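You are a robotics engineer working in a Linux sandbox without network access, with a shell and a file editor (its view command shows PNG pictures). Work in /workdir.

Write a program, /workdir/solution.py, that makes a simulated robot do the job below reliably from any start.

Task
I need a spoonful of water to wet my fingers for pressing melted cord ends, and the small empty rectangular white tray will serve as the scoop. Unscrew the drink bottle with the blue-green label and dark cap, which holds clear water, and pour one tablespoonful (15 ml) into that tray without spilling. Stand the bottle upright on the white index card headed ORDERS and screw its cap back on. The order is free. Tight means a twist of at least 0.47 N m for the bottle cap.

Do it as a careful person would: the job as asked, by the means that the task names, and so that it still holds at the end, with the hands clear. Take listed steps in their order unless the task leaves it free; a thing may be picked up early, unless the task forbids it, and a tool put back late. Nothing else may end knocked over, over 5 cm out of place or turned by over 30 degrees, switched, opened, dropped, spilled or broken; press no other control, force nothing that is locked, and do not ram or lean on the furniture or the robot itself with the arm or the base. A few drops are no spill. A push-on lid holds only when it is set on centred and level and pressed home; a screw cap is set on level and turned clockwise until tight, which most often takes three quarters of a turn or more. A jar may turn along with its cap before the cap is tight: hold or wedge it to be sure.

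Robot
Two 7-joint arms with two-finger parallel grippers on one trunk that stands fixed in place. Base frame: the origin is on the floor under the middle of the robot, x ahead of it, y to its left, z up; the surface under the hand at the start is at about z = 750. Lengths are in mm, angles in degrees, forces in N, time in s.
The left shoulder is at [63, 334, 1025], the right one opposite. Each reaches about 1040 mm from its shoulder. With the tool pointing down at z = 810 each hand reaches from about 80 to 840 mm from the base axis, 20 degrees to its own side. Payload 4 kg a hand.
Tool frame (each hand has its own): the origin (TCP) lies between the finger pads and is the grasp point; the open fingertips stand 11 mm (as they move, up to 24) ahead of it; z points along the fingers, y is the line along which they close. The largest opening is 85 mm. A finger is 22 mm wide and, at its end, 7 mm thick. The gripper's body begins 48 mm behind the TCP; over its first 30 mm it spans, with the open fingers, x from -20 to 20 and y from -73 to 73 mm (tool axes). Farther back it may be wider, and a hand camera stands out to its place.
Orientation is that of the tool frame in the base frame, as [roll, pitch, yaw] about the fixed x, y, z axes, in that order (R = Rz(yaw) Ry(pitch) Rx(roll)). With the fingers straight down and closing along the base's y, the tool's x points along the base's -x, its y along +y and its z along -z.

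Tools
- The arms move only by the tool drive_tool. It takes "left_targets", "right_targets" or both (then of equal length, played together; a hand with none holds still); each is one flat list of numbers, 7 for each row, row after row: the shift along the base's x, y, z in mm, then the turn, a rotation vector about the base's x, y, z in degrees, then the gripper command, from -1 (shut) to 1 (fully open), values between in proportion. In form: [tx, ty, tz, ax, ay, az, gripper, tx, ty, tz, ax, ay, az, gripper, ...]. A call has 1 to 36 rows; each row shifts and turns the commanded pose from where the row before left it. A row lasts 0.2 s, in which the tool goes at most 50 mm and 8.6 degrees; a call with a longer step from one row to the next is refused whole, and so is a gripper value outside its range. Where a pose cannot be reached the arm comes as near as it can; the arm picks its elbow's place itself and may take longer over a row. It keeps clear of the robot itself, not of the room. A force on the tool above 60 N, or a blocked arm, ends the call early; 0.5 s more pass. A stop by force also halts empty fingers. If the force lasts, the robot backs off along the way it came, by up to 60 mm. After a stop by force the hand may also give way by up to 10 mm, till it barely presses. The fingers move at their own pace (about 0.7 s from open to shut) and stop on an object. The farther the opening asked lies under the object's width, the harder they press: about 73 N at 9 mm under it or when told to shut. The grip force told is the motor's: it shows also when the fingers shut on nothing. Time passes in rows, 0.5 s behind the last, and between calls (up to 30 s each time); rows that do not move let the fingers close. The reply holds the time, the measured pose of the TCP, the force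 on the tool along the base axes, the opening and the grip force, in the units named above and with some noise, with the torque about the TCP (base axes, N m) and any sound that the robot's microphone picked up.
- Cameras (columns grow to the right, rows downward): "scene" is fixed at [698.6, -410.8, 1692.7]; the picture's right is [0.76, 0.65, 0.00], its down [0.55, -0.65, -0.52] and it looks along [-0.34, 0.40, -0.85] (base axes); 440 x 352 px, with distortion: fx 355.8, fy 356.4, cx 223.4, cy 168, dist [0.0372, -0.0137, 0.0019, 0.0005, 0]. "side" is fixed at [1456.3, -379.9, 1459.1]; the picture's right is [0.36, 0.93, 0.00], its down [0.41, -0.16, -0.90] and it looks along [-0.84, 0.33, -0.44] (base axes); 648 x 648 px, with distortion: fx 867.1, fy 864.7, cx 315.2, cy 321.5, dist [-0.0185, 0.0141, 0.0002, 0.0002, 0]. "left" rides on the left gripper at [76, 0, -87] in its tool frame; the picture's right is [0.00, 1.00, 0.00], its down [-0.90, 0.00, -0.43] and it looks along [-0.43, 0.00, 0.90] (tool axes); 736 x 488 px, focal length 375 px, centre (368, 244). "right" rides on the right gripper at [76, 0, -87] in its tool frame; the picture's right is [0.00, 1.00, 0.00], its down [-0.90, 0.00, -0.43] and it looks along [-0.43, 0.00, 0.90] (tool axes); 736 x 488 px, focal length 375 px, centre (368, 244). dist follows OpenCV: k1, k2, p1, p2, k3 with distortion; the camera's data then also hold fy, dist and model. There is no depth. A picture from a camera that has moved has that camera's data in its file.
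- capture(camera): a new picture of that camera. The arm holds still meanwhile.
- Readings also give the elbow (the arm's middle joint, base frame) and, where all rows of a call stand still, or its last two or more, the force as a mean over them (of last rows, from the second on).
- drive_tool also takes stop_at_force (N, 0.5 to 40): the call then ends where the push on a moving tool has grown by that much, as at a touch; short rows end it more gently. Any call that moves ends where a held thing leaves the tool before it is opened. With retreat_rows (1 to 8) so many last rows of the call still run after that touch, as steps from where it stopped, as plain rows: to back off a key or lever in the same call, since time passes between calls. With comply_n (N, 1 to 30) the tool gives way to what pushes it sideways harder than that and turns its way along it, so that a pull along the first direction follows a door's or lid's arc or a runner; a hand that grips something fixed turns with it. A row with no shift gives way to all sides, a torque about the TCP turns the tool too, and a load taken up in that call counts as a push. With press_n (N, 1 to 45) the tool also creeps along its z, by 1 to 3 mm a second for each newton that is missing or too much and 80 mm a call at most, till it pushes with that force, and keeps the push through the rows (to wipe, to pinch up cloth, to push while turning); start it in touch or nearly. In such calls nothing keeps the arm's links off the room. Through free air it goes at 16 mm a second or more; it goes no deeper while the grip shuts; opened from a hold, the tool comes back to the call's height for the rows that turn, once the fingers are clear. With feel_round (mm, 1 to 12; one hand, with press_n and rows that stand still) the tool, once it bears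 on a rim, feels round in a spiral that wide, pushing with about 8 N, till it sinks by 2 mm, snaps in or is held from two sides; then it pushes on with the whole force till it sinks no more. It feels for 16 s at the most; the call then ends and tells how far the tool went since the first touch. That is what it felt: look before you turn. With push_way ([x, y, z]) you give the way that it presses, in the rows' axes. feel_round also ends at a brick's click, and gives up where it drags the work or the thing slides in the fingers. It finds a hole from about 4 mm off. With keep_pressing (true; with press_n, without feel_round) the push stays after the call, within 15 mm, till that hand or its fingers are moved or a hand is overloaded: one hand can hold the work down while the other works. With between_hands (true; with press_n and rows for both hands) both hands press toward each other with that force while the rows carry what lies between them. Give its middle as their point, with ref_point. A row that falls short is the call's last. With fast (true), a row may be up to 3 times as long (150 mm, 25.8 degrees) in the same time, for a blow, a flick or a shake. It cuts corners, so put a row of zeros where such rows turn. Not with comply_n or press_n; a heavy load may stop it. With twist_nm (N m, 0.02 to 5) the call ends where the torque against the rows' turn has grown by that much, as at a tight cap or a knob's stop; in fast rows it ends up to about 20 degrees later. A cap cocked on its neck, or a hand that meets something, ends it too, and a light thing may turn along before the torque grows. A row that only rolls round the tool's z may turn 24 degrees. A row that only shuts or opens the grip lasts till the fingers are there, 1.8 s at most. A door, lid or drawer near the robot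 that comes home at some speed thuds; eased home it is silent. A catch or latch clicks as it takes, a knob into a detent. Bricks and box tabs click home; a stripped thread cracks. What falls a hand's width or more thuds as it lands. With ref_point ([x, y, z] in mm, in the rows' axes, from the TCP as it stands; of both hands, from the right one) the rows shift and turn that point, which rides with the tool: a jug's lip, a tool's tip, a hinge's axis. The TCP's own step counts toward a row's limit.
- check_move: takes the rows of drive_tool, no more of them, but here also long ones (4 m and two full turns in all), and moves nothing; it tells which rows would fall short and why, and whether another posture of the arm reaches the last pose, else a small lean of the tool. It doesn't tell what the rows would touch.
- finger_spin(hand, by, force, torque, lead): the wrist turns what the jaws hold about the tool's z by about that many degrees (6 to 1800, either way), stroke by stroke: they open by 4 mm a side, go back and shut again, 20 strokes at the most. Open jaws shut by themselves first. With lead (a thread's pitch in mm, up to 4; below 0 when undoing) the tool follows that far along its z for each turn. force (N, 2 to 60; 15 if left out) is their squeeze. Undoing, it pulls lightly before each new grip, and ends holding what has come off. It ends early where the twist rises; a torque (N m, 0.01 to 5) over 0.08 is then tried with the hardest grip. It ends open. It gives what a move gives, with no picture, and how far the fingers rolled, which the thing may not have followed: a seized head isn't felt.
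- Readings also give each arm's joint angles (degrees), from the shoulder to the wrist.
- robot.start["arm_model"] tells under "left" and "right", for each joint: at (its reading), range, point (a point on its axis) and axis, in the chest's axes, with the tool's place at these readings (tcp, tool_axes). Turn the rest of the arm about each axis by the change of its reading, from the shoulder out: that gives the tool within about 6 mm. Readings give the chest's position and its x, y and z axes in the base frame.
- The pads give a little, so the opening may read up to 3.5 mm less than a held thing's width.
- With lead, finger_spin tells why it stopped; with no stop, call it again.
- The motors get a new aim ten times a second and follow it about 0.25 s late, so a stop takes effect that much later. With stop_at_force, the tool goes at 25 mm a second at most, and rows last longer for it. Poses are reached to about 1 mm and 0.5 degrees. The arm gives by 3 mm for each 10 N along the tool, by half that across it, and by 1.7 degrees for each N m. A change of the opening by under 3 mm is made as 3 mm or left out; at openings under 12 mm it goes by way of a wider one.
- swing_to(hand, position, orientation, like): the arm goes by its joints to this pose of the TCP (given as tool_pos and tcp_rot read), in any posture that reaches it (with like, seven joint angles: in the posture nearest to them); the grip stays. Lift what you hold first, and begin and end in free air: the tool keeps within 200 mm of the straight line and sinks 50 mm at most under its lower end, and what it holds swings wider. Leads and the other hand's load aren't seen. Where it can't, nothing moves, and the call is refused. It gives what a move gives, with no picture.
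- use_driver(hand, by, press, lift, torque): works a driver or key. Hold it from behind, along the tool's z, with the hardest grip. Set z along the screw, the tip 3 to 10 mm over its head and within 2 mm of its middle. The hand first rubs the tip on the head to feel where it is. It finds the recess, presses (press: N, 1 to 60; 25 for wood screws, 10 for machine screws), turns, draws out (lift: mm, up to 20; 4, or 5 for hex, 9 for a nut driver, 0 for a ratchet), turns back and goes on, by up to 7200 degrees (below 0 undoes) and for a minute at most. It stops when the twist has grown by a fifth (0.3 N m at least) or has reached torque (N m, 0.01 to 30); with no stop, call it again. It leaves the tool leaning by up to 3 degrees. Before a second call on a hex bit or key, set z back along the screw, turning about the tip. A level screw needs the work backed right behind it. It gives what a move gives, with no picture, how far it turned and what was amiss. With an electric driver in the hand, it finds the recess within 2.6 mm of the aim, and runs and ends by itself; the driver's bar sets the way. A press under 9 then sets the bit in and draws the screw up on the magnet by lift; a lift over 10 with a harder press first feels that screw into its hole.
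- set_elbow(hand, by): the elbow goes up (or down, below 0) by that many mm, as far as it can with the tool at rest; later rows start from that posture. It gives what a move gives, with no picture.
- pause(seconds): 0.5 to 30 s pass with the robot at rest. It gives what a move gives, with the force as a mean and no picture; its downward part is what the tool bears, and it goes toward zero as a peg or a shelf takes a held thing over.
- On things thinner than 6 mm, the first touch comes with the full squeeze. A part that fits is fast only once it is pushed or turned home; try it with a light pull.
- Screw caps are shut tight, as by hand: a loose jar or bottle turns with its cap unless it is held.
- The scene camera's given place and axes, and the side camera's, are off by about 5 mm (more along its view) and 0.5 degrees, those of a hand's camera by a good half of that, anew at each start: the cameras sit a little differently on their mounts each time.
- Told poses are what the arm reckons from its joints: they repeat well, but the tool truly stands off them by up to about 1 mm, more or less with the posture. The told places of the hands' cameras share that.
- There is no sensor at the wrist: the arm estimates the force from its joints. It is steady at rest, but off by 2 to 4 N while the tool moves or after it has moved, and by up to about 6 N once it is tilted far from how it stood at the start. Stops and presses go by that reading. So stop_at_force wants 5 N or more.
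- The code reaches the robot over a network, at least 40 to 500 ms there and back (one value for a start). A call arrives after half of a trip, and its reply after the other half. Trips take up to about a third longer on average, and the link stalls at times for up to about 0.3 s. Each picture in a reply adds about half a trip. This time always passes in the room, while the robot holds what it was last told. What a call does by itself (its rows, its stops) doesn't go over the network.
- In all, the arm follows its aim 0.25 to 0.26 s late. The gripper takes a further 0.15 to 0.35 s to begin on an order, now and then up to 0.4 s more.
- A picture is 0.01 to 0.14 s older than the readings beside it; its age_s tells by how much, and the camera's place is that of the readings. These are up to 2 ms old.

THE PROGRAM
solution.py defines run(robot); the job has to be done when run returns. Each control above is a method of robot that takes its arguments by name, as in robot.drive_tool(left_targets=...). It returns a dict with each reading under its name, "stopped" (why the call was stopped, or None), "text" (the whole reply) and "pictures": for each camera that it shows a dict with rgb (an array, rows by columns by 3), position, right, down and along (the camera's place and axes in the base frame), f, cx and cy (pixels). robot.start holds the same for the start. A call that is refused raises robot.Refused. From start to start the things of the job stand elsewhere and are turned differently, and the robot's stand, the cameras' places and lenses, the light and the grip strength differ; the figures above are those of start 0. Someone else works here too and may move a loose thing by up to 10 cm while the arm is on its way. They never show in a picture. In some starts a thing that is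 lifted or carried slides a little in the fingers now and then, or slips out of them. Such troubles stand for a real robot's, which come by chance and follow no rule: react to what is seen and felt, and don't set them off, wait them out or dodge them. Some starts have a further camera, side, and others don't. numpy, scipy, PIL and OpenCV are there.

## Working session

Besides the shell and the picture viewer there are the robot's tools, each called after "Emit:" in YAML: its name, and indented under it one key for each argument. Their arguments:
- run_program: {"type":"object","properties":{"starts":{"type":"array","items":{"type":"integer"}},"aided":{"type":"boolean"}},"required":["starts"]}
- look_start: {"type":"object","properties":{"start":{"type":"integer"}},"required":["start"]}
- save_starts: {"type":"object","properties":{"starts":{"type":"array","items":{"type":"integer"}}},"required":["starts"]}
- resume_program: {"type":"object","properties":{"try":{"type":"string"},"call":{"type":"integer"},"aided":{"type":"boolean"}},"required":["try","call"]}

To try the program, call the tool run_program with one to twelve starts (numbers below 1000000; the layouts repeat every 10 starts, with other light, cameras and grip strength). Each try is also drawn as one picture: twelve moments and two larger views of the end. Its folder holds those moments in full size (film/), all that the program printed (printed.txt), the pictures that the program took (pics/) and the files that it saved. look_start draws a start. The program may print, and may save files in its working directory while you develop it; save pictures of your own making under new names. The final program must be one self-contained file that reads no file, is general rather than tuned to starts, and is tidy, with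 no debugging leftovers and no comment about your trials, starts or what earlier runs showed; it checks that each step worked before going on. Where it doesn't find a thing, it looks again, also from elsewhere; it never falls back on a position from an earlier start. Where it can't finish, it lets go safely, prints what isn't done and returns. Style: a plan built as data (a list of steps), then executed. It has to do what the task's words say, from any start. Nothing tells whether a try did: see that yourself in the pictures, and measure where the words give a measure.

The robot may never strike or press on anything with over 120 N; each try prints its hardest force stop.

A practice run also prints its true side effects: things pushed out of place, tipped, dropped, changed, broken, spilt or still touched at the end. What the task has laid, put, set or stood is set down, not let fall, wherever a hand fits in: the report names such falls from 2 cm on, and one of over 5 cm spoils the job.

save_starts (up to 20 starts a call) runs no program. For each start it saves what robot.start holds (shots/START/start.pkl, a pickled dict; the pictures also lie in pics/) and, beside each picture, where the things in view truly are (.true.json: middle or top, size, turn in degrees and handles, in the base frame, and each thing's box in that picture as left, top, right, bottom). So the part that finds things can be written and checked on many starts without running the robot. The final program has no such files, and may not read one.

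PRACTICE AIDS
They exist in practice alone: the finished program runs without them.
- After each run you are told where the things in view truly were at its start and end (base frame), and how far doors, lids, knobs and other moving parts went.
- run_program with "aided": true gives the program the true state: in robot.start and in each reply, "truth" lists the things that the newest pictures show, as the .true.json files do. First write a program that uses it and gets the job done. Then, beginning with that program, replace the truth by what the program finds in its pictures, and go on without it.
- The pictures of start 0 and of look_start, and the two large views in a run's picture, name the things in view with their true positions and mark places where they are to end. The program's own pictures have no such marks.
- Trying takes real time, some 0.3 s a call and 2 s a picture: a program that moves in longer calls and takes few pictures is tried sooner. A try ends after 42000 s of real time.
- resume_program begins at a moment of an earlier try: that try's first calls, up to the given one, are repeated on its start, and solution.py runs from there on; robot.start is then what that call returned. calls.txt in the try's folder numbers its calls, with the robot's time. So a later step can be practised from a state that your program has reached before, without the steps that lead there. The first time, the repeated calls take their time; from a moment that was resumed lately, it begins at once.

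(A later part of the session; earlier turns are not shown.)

```bash
cd /workdir && ls -la . src dev tmp | head -120 && cat src/10_head.py
```

```text
.:
total 104
drwxr-xr-x  9 agent agent  4096 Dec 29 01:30 .
drwxr-xr-x 22 root  root   4096 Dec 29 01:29 ..
drwxr-xr-x  2 agent agent  4096 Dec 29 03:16 dev
drwxr-xr-x  2 agent agent  4096 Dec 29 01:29 pics
drwxr-xr-x 39 agent agent  4096 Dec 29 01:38 runs
drwxr-xr-x 22 agent agent  4096 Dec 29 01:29 shots
-rw-r--r--  1 agent agent 58590 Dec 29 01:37 solution.py
drwxr-xr-x  2 agent agent  4096 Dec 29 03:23 src
drwxr-xr-x  3 agent agent  4096 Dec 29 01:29 start0
drwxr-xr-x  2 agent agent  4096 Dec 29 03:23 tmp

dev:
total 116
drwxr-xr-x 2 agent agent 4096 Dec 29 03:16 .
drwxr-xr-x 9 agent agent 4096 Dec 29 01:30 ..
-rwxr-xr-x 1 agent agent  120 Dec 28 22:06 build.sh
-rw-r--r-- 1 agent agent  489 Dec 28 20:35 c.py
-rw-r--r-- 1 agent agent 2858 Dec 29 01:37 cal.py
-rw-r--r-- 1 agent agent 1060 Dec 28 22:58 calls.py
-rw-r--r-- 1 agent agent  459 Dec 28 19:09 crop.py
-rw-r--r-- 1 agent agent 1205 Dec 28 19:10 e1.py
-rw-r--r-- 1 agent agent 1032 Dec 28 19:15 e2.py
-rw-r--r-- 1 agent agent 1748 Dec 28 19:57 e3.py
-rw-r--r-- 1 agent agent  746 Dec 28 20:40 e4.py
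-rw-r--r-- 1 agent agent 8266 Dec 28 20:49 job_cal.py
-rw-r--r-- 1 agent agent 2505 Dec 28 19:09 kin.py
-rw-r--r-- 1 agent agent  539 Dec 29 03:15 lev.py
-rw-r--r-- 1 agent agent  862 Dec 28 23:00 level.py
-rw-r--r-- 1 agent agent 1337 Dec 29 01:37 load.py
-rw-r--r-- 1 agent agent 2454 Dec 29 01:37 logger.py
-rw-r--r-- 1 agent agent  794 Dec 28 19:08 mont.py
-rw-r--r-- 1 agent agent 2637 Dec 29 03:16 newlevel.py
-rw-r--r-- 1 agent agent  791 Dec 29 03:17 pud.py
-rw-r--r-- 1 agent agent  465 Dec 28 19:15 showlog.py
-rw-r--r-- 1 agent agent  271 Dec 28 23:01 sub.py
-rw-r--r-- 1 agent agent 1485 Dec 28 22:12 tcap.py
-rw-r--r-- 1 agent agent  940 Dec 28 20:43 tp.py
-rw-r--r-- 1 agent agent 1514 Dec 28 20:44 tp2.py
-rw-r--r-- 1 agent agent 1363 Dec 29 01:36 tplan.py
-rw-r--r-- 1 agent agent 2684 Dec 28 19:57 xlib.py

src:
total 76
drwxr-xr-x 2 agent agent  4096 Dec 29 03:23 .
drwxr-xr-x 9 agent agent  4096 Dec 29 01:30 ..
-rw-r--r-- 1 agent agent  2821 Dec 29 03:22 10_head.py
-rw-r--r-- 1 agent agent 23249 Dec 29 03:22 20_see.py
-rw-r--r-- 1 agent agent 10172 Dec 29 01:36 30_arm.py
-rw-r--r-- 1 agent agent  5321 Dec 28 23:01 40_hands.py
-rw-r--r-- 1 agent agent  2539 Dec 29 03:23 45_flow.py
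-rw-r--r-- 1 agent agent 16297 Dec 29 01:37 50_job.py

tmp:
total 279644
drwxr-xr-x 2 agent agent      4096 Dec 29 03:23 .
drwxr-xr-x 9 agent agent      4096 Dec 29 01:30 ..
-rw-r--r-- 1 agent agent       554 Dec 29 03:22 H.pkl
-rw-r--r-- 1 agent agent    750657 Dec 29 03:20 a.png
-rw-r--r-- 1 agent agent      1044 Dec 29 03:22 a.py
-rw-r--r-- 1 agent agent      1250 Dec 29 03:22 fit.py
-rw-r--r-- 1 agent agent      8174 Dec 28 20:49 job_dry.py
-rw-r--r-- 1 agent agent       193 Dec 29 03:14 lv.py
-rw-r--r-- 1 agent agent 136509602 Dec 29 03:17 lv010.pkl
-rw-r--r-- 1 agent agent   2050288 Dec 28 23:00 m.png
-rw-r--r-- 1 agent agent   2531128 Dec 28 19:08 m2.png
-rw-r--r-- 1 agent agent       419 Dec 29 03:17 mk.py
-rw-r--r-- 1 agent agent  14012193 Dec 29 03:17 pud60.pkl
-rw-r--r-- 1 agent agent  17245701 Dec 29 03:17 pud61.pkl
-rw-r--r-- 1 agent agent  12934357 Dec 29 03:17 pud62.pkl
-rw-r--r-- 1 agent agent  11856521 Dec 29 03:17 pud63.pkl
-rw-r--r-- 1 agent agent  15090029 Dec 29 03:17 pud64.pkl
-rw-r--r-- 1 agent agent  15090029 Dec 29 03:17 pud65.pkl
-rw-r--r-- 1 agent agent  14012193 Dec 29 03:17 pud66.pkl
-rw-r--r-- 1 agent agent  16167889 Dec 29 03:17 pud67.pkl
-rw-r--r-- 1 agent agent  11856521 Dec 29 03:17 pud68.pkl
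-rw-r--r-- 1 agent agent  16167865 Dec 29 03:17 pud69.pkl
-rw-r--r-- 1 agent agent      3164 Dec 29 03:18 shares.pkl
-rw-r--r-- 1 agent agent       943 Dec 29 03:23 sim.py
-rw-r--r-- 1 agent agent      1199 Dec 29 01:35 slips.py
-rw-r--r-- 1 agent agent       856 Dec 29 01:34 t57.py
"""Pour a tablespoonful of water from the teal-labelled bottle into the white tray, screw the cap
back on and stand the bottle on the ORDERS card.

The left hand holds the bottle and pours in short sips. The right hand takes the cap off, keeps it,
and measures the puddle in the tray with its camera. Lengths are in mm and angles in degrees.
"""
import cv2
import numpy as np
from scipy import ndimage, optimize
from scipy.spatial.transform import Rotation

TABLE = 750.0
UP = np.array([0.0, 0.0, 1.0])
CAMERA_IN_TOOL = np.array([76.0, 0.0, -87.0])

BOTTLE_HEIGHT, BOTTLE_RADIUS, MOUTH_RADIUS, COLLAR_RADIUS = 204.0, 37.0, 17.0, 19.4
LABEL_FOOT, LABEL_RADIUS = 94.0, 35.8
GROOVE_HEIGHTS, ML_PER_MM = np.array([30.5, 50.5]), 4.0
CAP_FOOT, CAP_TOP, CAP_RADIUS = 192.0, 207.0, 20.5
TRAY_SIZE, TRAY_HEIGHT, TRAY_CORNER = (120.0, 85.0), 18.0, 12.0
CARD_SIZE = (127.0, 76.0)


class Failed(Exception):
    """A step could not be done."""


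# ---------------------------------------------------------------- geometry

def heading(azimuth):
    return np.array([np.cos(np.radians(azimuth)), np.sin(np.radians(azimuth)), 0.0])


def azimuth_of(vector):
    return np.degrees(np.arctan2(vector[1], vector[0]))


def turn(rotation_vector):
    return cv2.Rodrigues(np.radians(np.asarray(rotation_vector, float)))[0]


def turn_between(start, end):
    return Rotation.from_matrix(end @ start.T).as_rotvec(degrees=True)


def tool_axes(azimuth, pitch):
    """Fingers pointing along azimuth, pitched down; at pitch 90 the camera lies toward azimuth."""
    z = heading(azimuth) * np.cos(np.radians(pitch)) - UP * np.sin(np.radians(pitch))
    y = heading(azimuth - 90)
    return np.column_stack([np.cross(y, z), y, z])


def at_height(xy, height):
    return np.array([xy[0], xy[1], TABLE + height])


def circle(radius, height, count=48):
    angle = np.linspace(0, 2 * np.pi, count, endpoint=False)
    return np.column_stack([radius * np.cos(angle), radius * np.sin(angle), np.full(count, height)])


def rounded_box(size, corner, height):
    points = []
    for k, (sx, sy) in enumerate(((1, 1), (-1, 1), (-1, -1), (1, -1))):
        middle = np.array([sx * (size[0] / 2 - corner), sy * (size[1] / 2 - corner), height])
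        points += [middle + corner * heading(90 * k + a) for a in np.linspace(0, 90, 5)]
    return np.array(points)


def evenly(ring, spacing):
    closed = np.vstack([ring, ring[:1]])
    along = np.append(0, np.cumsum(np.linalg.norm(np.diff(closed, axis=0), axis=1)))
    return np.column_stack([np.interp(np.arange(0, along[-1], spacing), along, values) for values in closed.T])


def placed(points, place):
    """Points of a thing that stands on the table at place: x, y and perhaps a yaw."""
    yaw = place[2] if len(place) > 2 else 0.0
    return points @ turn(UP * yaw).T + at_height(place, 0)
```

```bash
cd /workdir && cat src/20_see.py
```

```text
# ---------------------------------------------------------------- seeing

UNIT_CIRCLE = circle(1, 0, 72)
CAP_SHAPE = circle(CAP_RADIUS - 0.3, CAP_TOP - 0.3)
BOTTLE_BODY = np.vstack([circle(BOTTLE_RADIUS + 2, 0), circle(BOTTLE_RADIUS + 2, 165), circle(CAP_RADIUS + 2, CAP_TOP)])
TRAY_SHAPE = rounded_box(TRAY_SIZE, TRAY_CORNER, TRAY_HEIGHT)
TRAY_BODY = np.vstack([TRAY_SHAPE, rounded_box(np.subtract(TRAY_SIZE, 6), TRAY_CORNER, 0)])
CARD_SHAPE = rounded_box(CARD_SIZE, 0.5, 1.0)
COLLAR_SHAPE = circle(COLLAR_RADIUS, CAP_FOOT - 1, 72)


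class View:
    """A picture of a hand camera, kept as log colours. error is the camera's mounting error:
    a shift and a rotation vector in its own axes."""

    def __init__(self, picture, error=np.zeros(6)):
        told = np.array([picture["right"], picture["down"], picture["along"]], float)
        self.told = np.array(picture["position"], float), Rotation.from_matrix(told).as_matrix()
        self.focal = picture["f"]
        self.centre = np.array([picture["cx"], picture["cy"]], float) - 0.5
        self.rgb = np.asarray(picture["rgb"], np.float32)
        self.log = np.log(cv2.GaussianBlur(self.rgb, (0, 0), 0.7) + 8)
        self.size = np.array(self.rgb.shape[1::-1])
        self.cover = np.zeros(self.rgb.shape[:2], np.uint8)
        self.correct(error)

    def covered_by(self, points):
        """Mark what lies behind a convex thing as hidden."""
        corners = np.clip(self.project(points), -3000, 3000).astype(np.int32)
        cv2.fillConvexPoly(self.cover, cv2.convexHull(corners), 1)
        return self

    def uncovered(self, pixels):
        return self.sample(pixels, self.cover) == 0

    def correct(self, error):
        self.origin = self.told[0] + error[:3] @ self.told[1]
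        self.axes = turn(error[3:]) @ self.told[1]

    def on_plane(self, pixels, z):
        rays = np.concatenate([(pixels - self.centre) / self.focal, np.ones_like(pixels[..., :1])], -1) @ self.axes
        return self.origin + rays * (z - self.origin[2]) / rays[..., 2:]

    def unhidden(self, pixels):
        """In the picture, uncovered, and clear of the hand's own open fingers."""
        across = abs(pixels[..., 0] - self.centre[0])
        fingers = (pixels[..., 1] > 285) & (across > 105) & (across < 185 + 1.6 * (pixels[..., 1] - 285))
        return self.shows(pixels) & self.uncovered(pixels) & ~fingers

    def project(self, points):
        local = (points - self.origin) @ self.axes.T
        return self.centre + self.focal * local[..., :2] / np.maximum(local[..., 2:], 1.0)

    def shows(self, pixels, margin=2):
        return np.all((pixels >= margin) & (pixels < self.size - margin), axis=-1)

    def sample(self, pixels, image=None):
        image = self.log if image is None else image
        grid = np.asarray(pixels, np.float32).reshape(len(pixels), -1, 2)
        values = cv2.remap(image, grid, None, cv2.INTER_LINEAR, borderMode=cv2.BORDER_REPLICATE)
        return values.reshape(np.shape(pixels)[:-1] + image.shape[2:])

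    def outline(self, points, count=96):
        """Evenly spaced pixels round the silhouette of a convex thing, and outward normals."""
        hull = cv2.convexHull(self.project(points).astype(np.float32))[:, 0].astype(float)
        sides = np.roll(hull, -1, axis=0) - hull
        lengths = np.linalg.norm(sides, axis=1)
        ends = np.cumsum(lengths)
        along = (np.arange(count) + 0.5) / count * ends[-1]
        k = np.searchsorted(ends, along)
        tangents = sides[k] / lengths[k, None]
        pixels = hull[k] + tangents * (along - ends[k] + lengths[k])[:, None]
        return pixels, np.column_stack([tangents[:, 1], -tangents[:, 0]])


def table_grid(low, high, step):
    xs, ys = np.arange(low[0], high[0], step), np.arange(low[1], high[1], step)
    return np.stack(np.meshgrid(xs, ys, [TABLE], indexing="ij"), axis=-1)[:, :, 0]


def grain_matches(first, second):
    """Pixels of two views that show the same spots of the table top."""
    step, half, search = 1.5, 18, 14
    grid = table_grid((220, -450), (720, 600), step)
    maps, seen = [], True
    for view in (first, second):
        pixels = view.project(grid)
        grey = view.sample(pixels).mean(axis=-1)
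        maps.append(np.clip(grey - cv2.GaussianBlur(grey, (0, 0), 3), -0.12, 0.12))
        seen = seen & view.unhidden(pixels) & (np.linalg.norm(grid - view.origin, axis=-1) < 660)
    wide = half + search
    seen = ndimage.minimum_filter(seen, 2 * half + 1)
    here, there = [], []
    for i in range(wide, grid.shape[0] - wide, 24):
        for j in range(wide, grid.shape[1] - wide, 24):
            if not seen[i, j]:
                continue
            fit = cv2.matchTemplate(maps[1][i - wide:i + wide + 1, j - wide:j + wide + 1],
                                    maps[0][i - half:i + half + 1, j - half:j + half + 1], cv2.TM_CCOEFF_NORMED)
            a, b = np.unravel_index(np.argmax(fit), fit.shape)
            rest = fit.copy()
            rest[max(a - 3, 0):a + 4, max(b - 3, 0):b + 4] = -1
            if min(a, b) == 0 or max(a, b) == 2 * search or fit[a, b] < max(0.3, rest.max() + 0.06):
                continue
            fine = [(v[0] - v[2]) / (2 * (v[0] - 2 * v[1] + v[2])) for v in (fit[a - 1:a + 2, b], fit[a, b - 1:b + 2])]
            here.append(grid[i, j])
            there.append(grid[i, j] + step * np.array([a - search + fine[0], b - search + fine[1], 0]))
    return first.project(np.reshape(here, (-1, 3))), second.project(np.reshape(there, (-1, 3)))


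def mounting_errors(views):
    """Each hand camera's mounting error, such that all (hand, view) agree on the table's grain.
    The views are left corrected."""
    pairs = [(a, b, *grain_matches(a, b)) for k, (_, a) in enumerate(views) for _, b in views[:k]]
    spread = np.tile([3, 3, 3, 0.4, 0.4, 0.4], 2)

    def apply(values):
        errors = {"left": values[:6], "right": values[6:]}
        for hand, view in views:
            view.correct(errors[hand])
        return errors

    def misses(values):
        apply(values)
        gaps = [(a.on_plane(p, TABLE) - b.on_plane(q, TABLE))[:, :2].ravel() for a, b, p, q in pairs]
        return np.concatenate(gaps + [0.5 * values / spread])

    values = np.zeros(12)
    for scale in (3.0, 0.7):
        values = optimize.least_squares(misses, values, loss="cauchy", f_scale=scale, x_scale=spread).x
    return apply(values)


def whiteness(log):
    return log[..., 2]


def blueness(log):
    return log[..., 2] - log[..., 0]


def tealness(log):
    return np.minimum(log[..., 1], log[..., 2]) - log[..., 0]


def wateriness(log):
    return blueness(log) - 0.5 * log[..., 0]


def fit_outline(view, shape, place, quality, reaches, step_needed):
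    """Move place till the shape's silhouette lies on edges where quality falls outward.
    Returns the place and the share of the uncovered silhouette that has such an edge."""
    place = np.array(place, float)
    for reach in reaches:
        pixels, normals = view.outline(placed(shape, place))
        offsets = np.arange(-reach - 1.5, reach + 1.6, 0.5)
        profile = quality(view.sample(pixels[:, None] + normals[:, None] * offsets[:, None]))
        steps = profile[:, :-6] - profile[:, 6:]
        offsets = offsets[3:-3]
        best = np.argmax(steps * (1 - 0.3 * (offsets / reach) ** 2), axis=1)
        height = steps[np.arange(len(best)), best]
        peak = np.clip(steps - 0.6 * height[:, None], 0, None) * (abs(offsets - offsets[best, None]) <= 2)
        gaps = (peak @ offsets) / (peak.sum(axis=1) + 1e-9)
        usable = (height > step_needed) & view.shows(pixels) & view.uncovered(pixels)
        if usable.sum() < 20:
            return place, 0.0
        extent = (view.project(placed(shape, place)) @ normals.T).max(axis=0)
        slopes = np.column_stack([(view.project(placed(shape, place + 0.2 * e)) @ normals.T).max(axis=0)
                                  - extent for e in np.eye(len(place))]) / 0.2
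        if len(place) > 2:
            swung = placed(shape, place + [0, 0, 0.2])
            slopes[:, 2] = np.sum((view.outline(swung)[0] - pixels) * normals, axis=1) / 0.2
            slopes[:, 2] *= abs(slopes[:, 2]) < 4
        change = np.zeros(len(place))
        for scale in (reach, reach / 2, reach / 4, 0.7):
            weight = usable / np.sqrt(1 + ((gaps - slopes @ change) / scale) ** 2)
            change = np.linalg.lstsq(slopes * weight[:, None], gaps * weight, rcond=1e-3)[0]
        place += change
    return place, np.sum(usable & (abs(gaps - slopes @ change) < 1.5)) / max(view.uncovered(pixels).sum(), 45)


def print_share(view, place):
    """The share of a white thing's face that is covered with dark print."""
    face = table_grid((-46, -28), (47, 29), 1.0) - UP * TABLE
    bright = view.sample(view.project(placed(face, place))).mean(axis=-1)
    return float(np.mean(ndimage.grey_closing(bright, size=7) - bright > 0.16))


def fit_tray(view, guess):
    place, support = fit_outline(view, TRAY_BODY, guess, whiteness, (7, 5, 3, 3), 0.1)
    return place, support * (print_share(view, place) < 0.03)


def fit_card(view, guess):
    place, support = fit_outline(view, CARD_SHAPE, guess, whiteness, (7, 5, 3, 3), 0.1)
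    return place, support * (print_share(view, place) > 0.03)


def polish(cost, guess, steps):
    return optimize.minimize(cost, guess, method="Nelder-Mead",
                             options=dict(initial_simplex=np.vstack([guess, guess + np.diag(steps)]), xatol=0.05))


def fit_ridge(view, ring, place, reach, flank):
    """Move place till a level ring of points lies on a light line, darker at flank mm to either side.
    Returns the place and the share of the ring that has such a line."""
    outward = np.cross(np.roll(ring, -1, axis=0) - np.roll(ring, 1, axis=0), UP)
    outward /= np.linalg.norm(outward, axis=1)[:, None]
    band = ring + np.array([-flank, -0.2 * flank, 0.2 * flank, flank])[:, None, None] * outward

    def contrasts(trial):
        inner, near, far, outer = whiteness(view.sample(view.project(placed(band, trial))))
        return (near + far) / 2 - np.array([inner, outer])

    def cost(trial):
        return -np.tanh(contrasts(trial) / 0.2).mean()

    shifts = np.arange(-reach, reach + 0.1, 1.0)
    steps = np.eye(len(place))
    place = min((place + a * steps[0] + b * steps[1] for a in shifts for b in shifts), key=cost)
    place = polish(cost, place, np.ones(len(place))).x
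    found = contrasts(place)
    return place, float(np.mean((found.max(axis=0) > 0.15) & (found.min(axis=0) > -0.03)))


def find_neck(view, guess, grip_azimuth, grip_width):
    """The place of the open bottle, by the light collar that the grip squeezes oval, or None."""
    oval = COLLAR_SHAPE * [1, grip_width / (2 * BOTTLE_RADIUS - 1), 1] @ turn(UP * grip_azimuth).T
    place, support = fit_ridge(view, oval, guess, 20, 2.8)
    return place if support > 0.6 else None


def check_tray(view, guess):
    """The place of the tray, if it is about where it was, or None."""
    place, support = fit_outline(view, TRAY_BODY, guess, whiteness, (7, 5, 3, 3), 0.1)
    return place if support > 0.45 and np.linalg.norm(place - guess) < 7 else None


def fit_arc(view, arc, values, quality, reaches):
    """Adjust values till the points arc(values) lie on an edge across which quality rises downward
    in the picture. Returns the values and the share of the points that have such an edge."""
    values = np.array(values, float)
    for reach in reaches:
        pixels = view.project(arc(values))
        normals = np.gradient(pixels, axis=0) @ [[0, 1], [-1, 0]]
        normals *= np.sign(normals[:, 1].sum()) / np.linalg.norm(normals, axis=1)[:, None]
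        offsets = np.arange(-reach - 1, reach + 1.1, 0.25)
        profile = quality(view.sample(pixels[:, None] + normals[:, None] * offsets[:, None]))
        steps = ndimage.uniform_filter1d(profile[:, 8:] - profile[:, :-8], 3, axis=0)
        offsets, height = offsets[4:-4], steps.max(axis=1)
        peak = np.clip(steps - 0.6 * height[:, None], 0, None) * (abs(offsets - offsets[steps.argmax(axis=1), None]) <= 2)
        gaps = (peak @ offsets) / (peak.sum(axis=1) + 1e-9)
        usable = height > 0.05
        slopes = np.column_stack([np.sum((view.project(arc(values + e)) - pixels) * normals, axis=1)
                                  for e in np.eye(len(values))])
        change = np.zeros(len(values))
        for scale in (reach, reach / 2, reach / 4, 0.4, 0.4):
            weight = usable / np.sqrt(1 + ((gaps - slopes @ change) / scale) ** 2)
            change = np.linalg.lstsq(slopes * weight[:, None], gaps * weight, rcond=1e-3)[0]
        values += change
    return values, float(np.mean(usable & (abs(gaps - slopes @ change) < 0.8)))


def far_side(view, place, span):
    """Directions from a round thing's middle to the part of it that lies away from the camera."""
    away = azimuth_of(at_height(place, 0) - view.origin)
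    return np.array([heading(away + angle) for angle in np.arange(-span, span + 1, 2.0)])


def find_label(view):
    """The middle of the lower edge of the label, in a view of the standing bottle's side, or None."""
    patches = ndimage.label(tealness(view.log) > 0.5)[0]
    rows, columns = np.nonzero(patches == 1 + np.argmax(np.bincount(patches.ravel(), minlength=2)[1:]))
    if len(rows) < 300:
        return None
    lowest = np.array([columns[rows >= rows.max() - 2].mean(), rows.max()])
    nearest = view.on_plane(lowest, TABLE + LABEL_FOOT)
    middle = nearest + LABEL_RADIUS * far_side(view, nearest, 0)[0]
    for free, span, reaches in ((2, 60, (10, 4)), (3, 78, (3, 2, 2))):
        rim = middle - LABEL_RADIUS * far_side(view, middle, span)
        shift, support = fit_arc(view, lambda by: rim + by @ np.eye(3)[:free], np.zeros(free),
                                 lambda log: -tealness(log), reaches)
        middle = middle + shift @ np.eye(3)[:free]
    return middle if support > 0.6 and abs(middle[2] - TABLE - LABEL_FOOT) < 8 else None


def water_in_bottle(view, label):
    """The millilitres in the standing bottle, by how far the water's far edge lies under the label, or None."""
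    def edge(height, span):
        return label + (height - LABEL_FOOT) * UP + LABEL_RADIUS * far_side(view, label, span)

    heights = np.arange(20, 60, 0.25)
    profile = wateriness(view.sample(view.project(np.array([edge(height, 60) for height in heights]))))
    rises = -ndimage.gaussian_filter1d(profile, 3, axis=0, order=1)
    guess = heights[np.argmax(np.percentile(rises, 30, axis=1))]
    (height,), support = fit_arc(view, lambda values: edge(values[0], 40), [guess], wateriness, (3, 2, 2))
    in_groove = np.maximum(0, 1 - abs(height - GROOVE_HEIGHTS) / 4).sum()
    return ML_PER_MM * (height + 0.55 * in_groove) if support > 0.35 else None


def slid_in_fingers(before, now):
    """Whether the label of the held bottle has shifted between two views of the holding hand's camera."""
    def pattern(view):
        grey = view.log.mean(axis=-1)
        return np.clip(cv2.GaussianBlur(grey, (0, 0), 1.5) - cv2.GaussianBlur(grey, (0, 0), 5), -0.1, 0.1)

    old, new, reach, shifts = pattern(before), pattern(now), 35, []
    for top in (200, 330):
        fit = cv2.matchTemplate(new[top - reach:top + 115 + reach, 290:450], old[top:top + 115, 300:440], cv2.TM_CCOEFF_NORMED)
        shifts.append(abs(np.argmax(fit.max(axis=1)) - reach))
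    return max(shifts) > 7


def cap_edges(view, top, axes):
    """The changes of colour across the rim of a cap's top and across the near side of its foot.
    The third of the axes points from the top to the foot."""
    rim = UNIT_CIRCLE @ axes.T
    sight = view.origin - top
    distance = np.linalg.norm(sight)
    near = rim[np.argsort(rim @ sight)[-20:]] if np.linalg.norm(sight @ axes[:, :2]) > 0.35 * distance else rim[:0]
    edges = top + np.vstack([rim * (CAP_RADIUS - 0.3), near * CAP_RADIUS + axes[:, 2] * (CAP_TOP - CAP_FOOT)])
    across = np.vstack([rim, near]) * 1.6 * distance / view.focal
    inner, outer = view.sample(view.project(np.array([edges - across, edges + across])))
    return np.linalg.norm(inner - outer, axis=-1) + 2 * abs(blueness(inner - outer))


def fit_cap(view, guess):
    """The place of a cap that sits on the bottle, screwed home or loose, and the share of its edges that show."""
    def fit(height):
        def edges(place):
            return cap_edges(view, at_height(place, height), tool_axes(0, 90))

        def cost(place):
            return -np.tanh(edges(place) / 1.2).mean()

        best = polish(cost, min((guess + (x, y) for x in range(-4, 5) for y in range(-4, 5)), key=cost), [1, 1])
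        return best.fun + 0.005 * (height - CAP_TOP), best.x, float(np.mean(edges(best.x) > 0.7))

    return min(map(fit, (CAP_TOP, CAP_TOP + 3)), key=lambda found: found[0])[1:]


def cap_in_hand(view, pose):
    """The middle of the held cap's top in tool axes and its lean about the tool's y, or None."""
    def edges(trial):
        return cap_edges(view, pose[0] + pose[1] @ trial[:3], pose[1] @ turn([0, trial[3], 0]))

    def cost(trial):
        return -np.tanh(edges(trial) / 0.6).mean() + 2e-4 * trial[3] ** 2

    trials = [np.array([x, y, z, 0.0]) for x in range(-12, 13) for y in (-1, 0, 1) for z in range(-16, 17)]
    best = min((polish(cost, trial, [1, 0.5, 1, 4]) for trial in sorted(trials, key=cost)[:6]),
               key=lambda result: result.fun).x
    return (best[:3], best[3]) if np.mean(edges(best) > 0.25) > 0.8 else None


def outline_votes(view, grid, ring, quality, yaws):
    """For each yaw, a map of how well edges in the view follow a level ring at each grid point."""
    step = grid[1, 0, 0] - grid[0, 0, 0]
    pixels = view.project(grid + UP * ring[0, 2])
    slope = np.stack(np.gradient(cv2.GaussianBlur(quality(view.sample(pixels)), (0, 0), 1.0)))
    slope *= view.unhidden(pixels) / (np.linalg.norm(slope, axis=0) + 0.05)
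    points = evenly(ring, 1.0)
    inward = np.cross(UP, np.roll(points, -1, axis=0) - points) / len(points)
    half = int(np.linalg.norm(ring[:, :2], axis=1).max() / step) + 2
    votes = []
    for yaw in yaws:
        cells = np.rint(points @ turn(UP * yaw).T / step).astype(int) + half
        kernels = np.zeros((2 * half + 1, 2 * half + 1, 3), np.float32)
        np.add.at(kernels, (cells[:, 0], cells[:, 1]), inward @ turn(UP * yaw).T)
        votes.append(sum(cv2.filter2D(slope[k].astype(np.float32), -1, kernels[..., k].copy(),
                                      borderType=cv2.BORDER_CONSTANT) for k in (0, 1)))
    return np.array(votes)


def best_places(votes, grid, yaws, count):
    score = votes.max(axis=0)
    for _ in range(count):
        i, j = np.unravel_index(np.argmax(score), score.shape)
        yield np.append(grid[i, j, :2], yaws[np.argmax(votes[:, i, j])])
        score[max(i - 10, 0):i + 11, max(j - 10, 0):j + 11] = -1


WORK_AREA = table_grid((160, -560), (780, 660), 2.0)


def find_flat(view, ring, fit):
    """The place of the tray or the card in a view, or None."""
    yaws = np.arange(0, 180, 5)
    votes = outline_votes(view, WORK_AREA, ring, whiteness, yaws)
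    place, support = max((fit(view, guess) for guess in best_places(votes, WORK_AREA, yaws, 3)),
                         key=lambda found: found[1])
    return place if support > 0.68 else None


def find_tray(view):
    return find_flat(view, TRAY_SHAPE, fit_tray)


def find_card(view):
    return find_flat(view, CARD_SHAPE, fit_card)


def wood_colour(view):
    pixels = view.project(WORK_AREA[::4, ::4])
    return np.median(view.sample(pixels)[view.unhidden(pixels)], axis=0)


def find_bottle(view, near=None):
    """The place of the upright bottle with a blue cap, or None. It is known by the teal label under
    the cap, or else by being near where it was last seen."""
    wood = wood_colour(view)
    votes = outline_votes(view, WORK_AREA, CAP_SHAPE, blueness, [0])
    for guess in best_places(votes, WORK_AREA, [0], 3):
        place, support = fit_cap(view, guess[:2])
        top = np.median(view.sample(view.project(placed(circle(13, CAP_TOP), place))), axis=0) - wood
        band = np.vstack([circle(LABEL_RADIUS, LABEL_FOOT + k) for k in (1, 4)])
        label = view.sample(view.project(placed(band, place))) - wood
        known = np.percentile(tealness(label), 85) > 0.36 if near is None else np.linalg.norm(place - near) < 160
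        if support > 0.72 and blueness(top) > 0.4 and top[0] < 0.2 and known:
            return place
    return None


def find_clutter(views, known):
    """Spots where something stands on the table: no view shows bare wood behind them, at 45 mm up.
    The known things, given as (shape, place), are left out."""
    grid = WORK_AREA[::3, ::3] + UP * 45
    odd, bare = np.zeros(grid.shape[:2]), np.zeros(grid.shape[:2])
    for view in views:
        for shape, place in known:
            view.covered_by(placed(shape * [1.2, 1.2, 1.02], place))
        pixels = view.project(grid)
        change = view.sample(pixels) - wood_colour(view)
        strange = (change.mean(axis=-1) < -0.55) | (abs(blueness(change)) > 0.45) | (tealness(change) > 0.4)
        odd += view.unhidden(pixels) & strange
        bare += view.unhidden(pixels) & ~strange
    solid = ndimage.binary_opening((odd >= 2) & (bare == 0), np.ones((3, 3)))
    return grid[solid][:, :2]


class Puddle:
    """Finds the water in the tray by comparing a view with an earlier one from the same place."""

    FLOOR = 2.5

    def __init__(self, tray, before):
        grid = table_grid((-90, -75), (90, 75), 0.5) - UP * (TABLE - self.FLOOR)
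        self.points = placed(grid, tray)
        self.floor, self.around = self.outside_rim(grid) < -4, self.outside_rim(grid) > 8
        eye = (before.origin - at_height(tray, 0)) @ turn(UP * tray[2])
        sight_lines = grid + (eye - grid) * (TRAY_HEIGHT - self.FLOOR) / (eye[2] - self.FLOOR)
        seen = (self.outside_rim(grid) < -6) & (self.outside_rim(sight_lines) < -5)
        self.nearest_seen = tuple(ndimage.distance_transform_edt(~seen, return_indices=True)[1])
        self.before = self.flat(before)

    @staticmethod
    def outside_rim(points):
        beyond = abs(points[..., :2]) - np.array(TRAY_SIZE) / 2 + TRAY_CORNER
        return np.linalg.norm(np.maximum(beyond, 0), axis=-1) + np.minimum(beyond.max(axis=-1), 0) - TRAY_CORNER

    def flat(self, view):
        return cv2.GaussianBlur(view.sample(view.project(self.points), view.rgb), (0, 0), 2.5) + 1

    def wet(self, view):
        now = self.flat(view)
        light = self.before.mean(axis=-1)
        gain = np.median((now / self.before)[self.around & (light > np.median(light[self.around]))])
        ceiling = 252 * min(gain, 1)
        change = np.log(np.minimum(now, ceiling) / np.minimum(self.before * gain, ceiling))
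        cyan = change[..., 1:].mean(axis=-1) - change[..., 0]
        wet = np.hypot(np.maximum(cyan, 0) / 0.02, change.mean(axis=-1) / 0.07) > 1
        wet = ndimage.binary_closing(ndimage.binary_opening(wet, np.ones((5, 5))), np.ones((7, 7)))
        return wet[self.nearest_seen] & self.floor

    def share(self, view):
        """The share of the floor that has become wet."""
        return self.wet(view).sum() / self.floor.sum()
```

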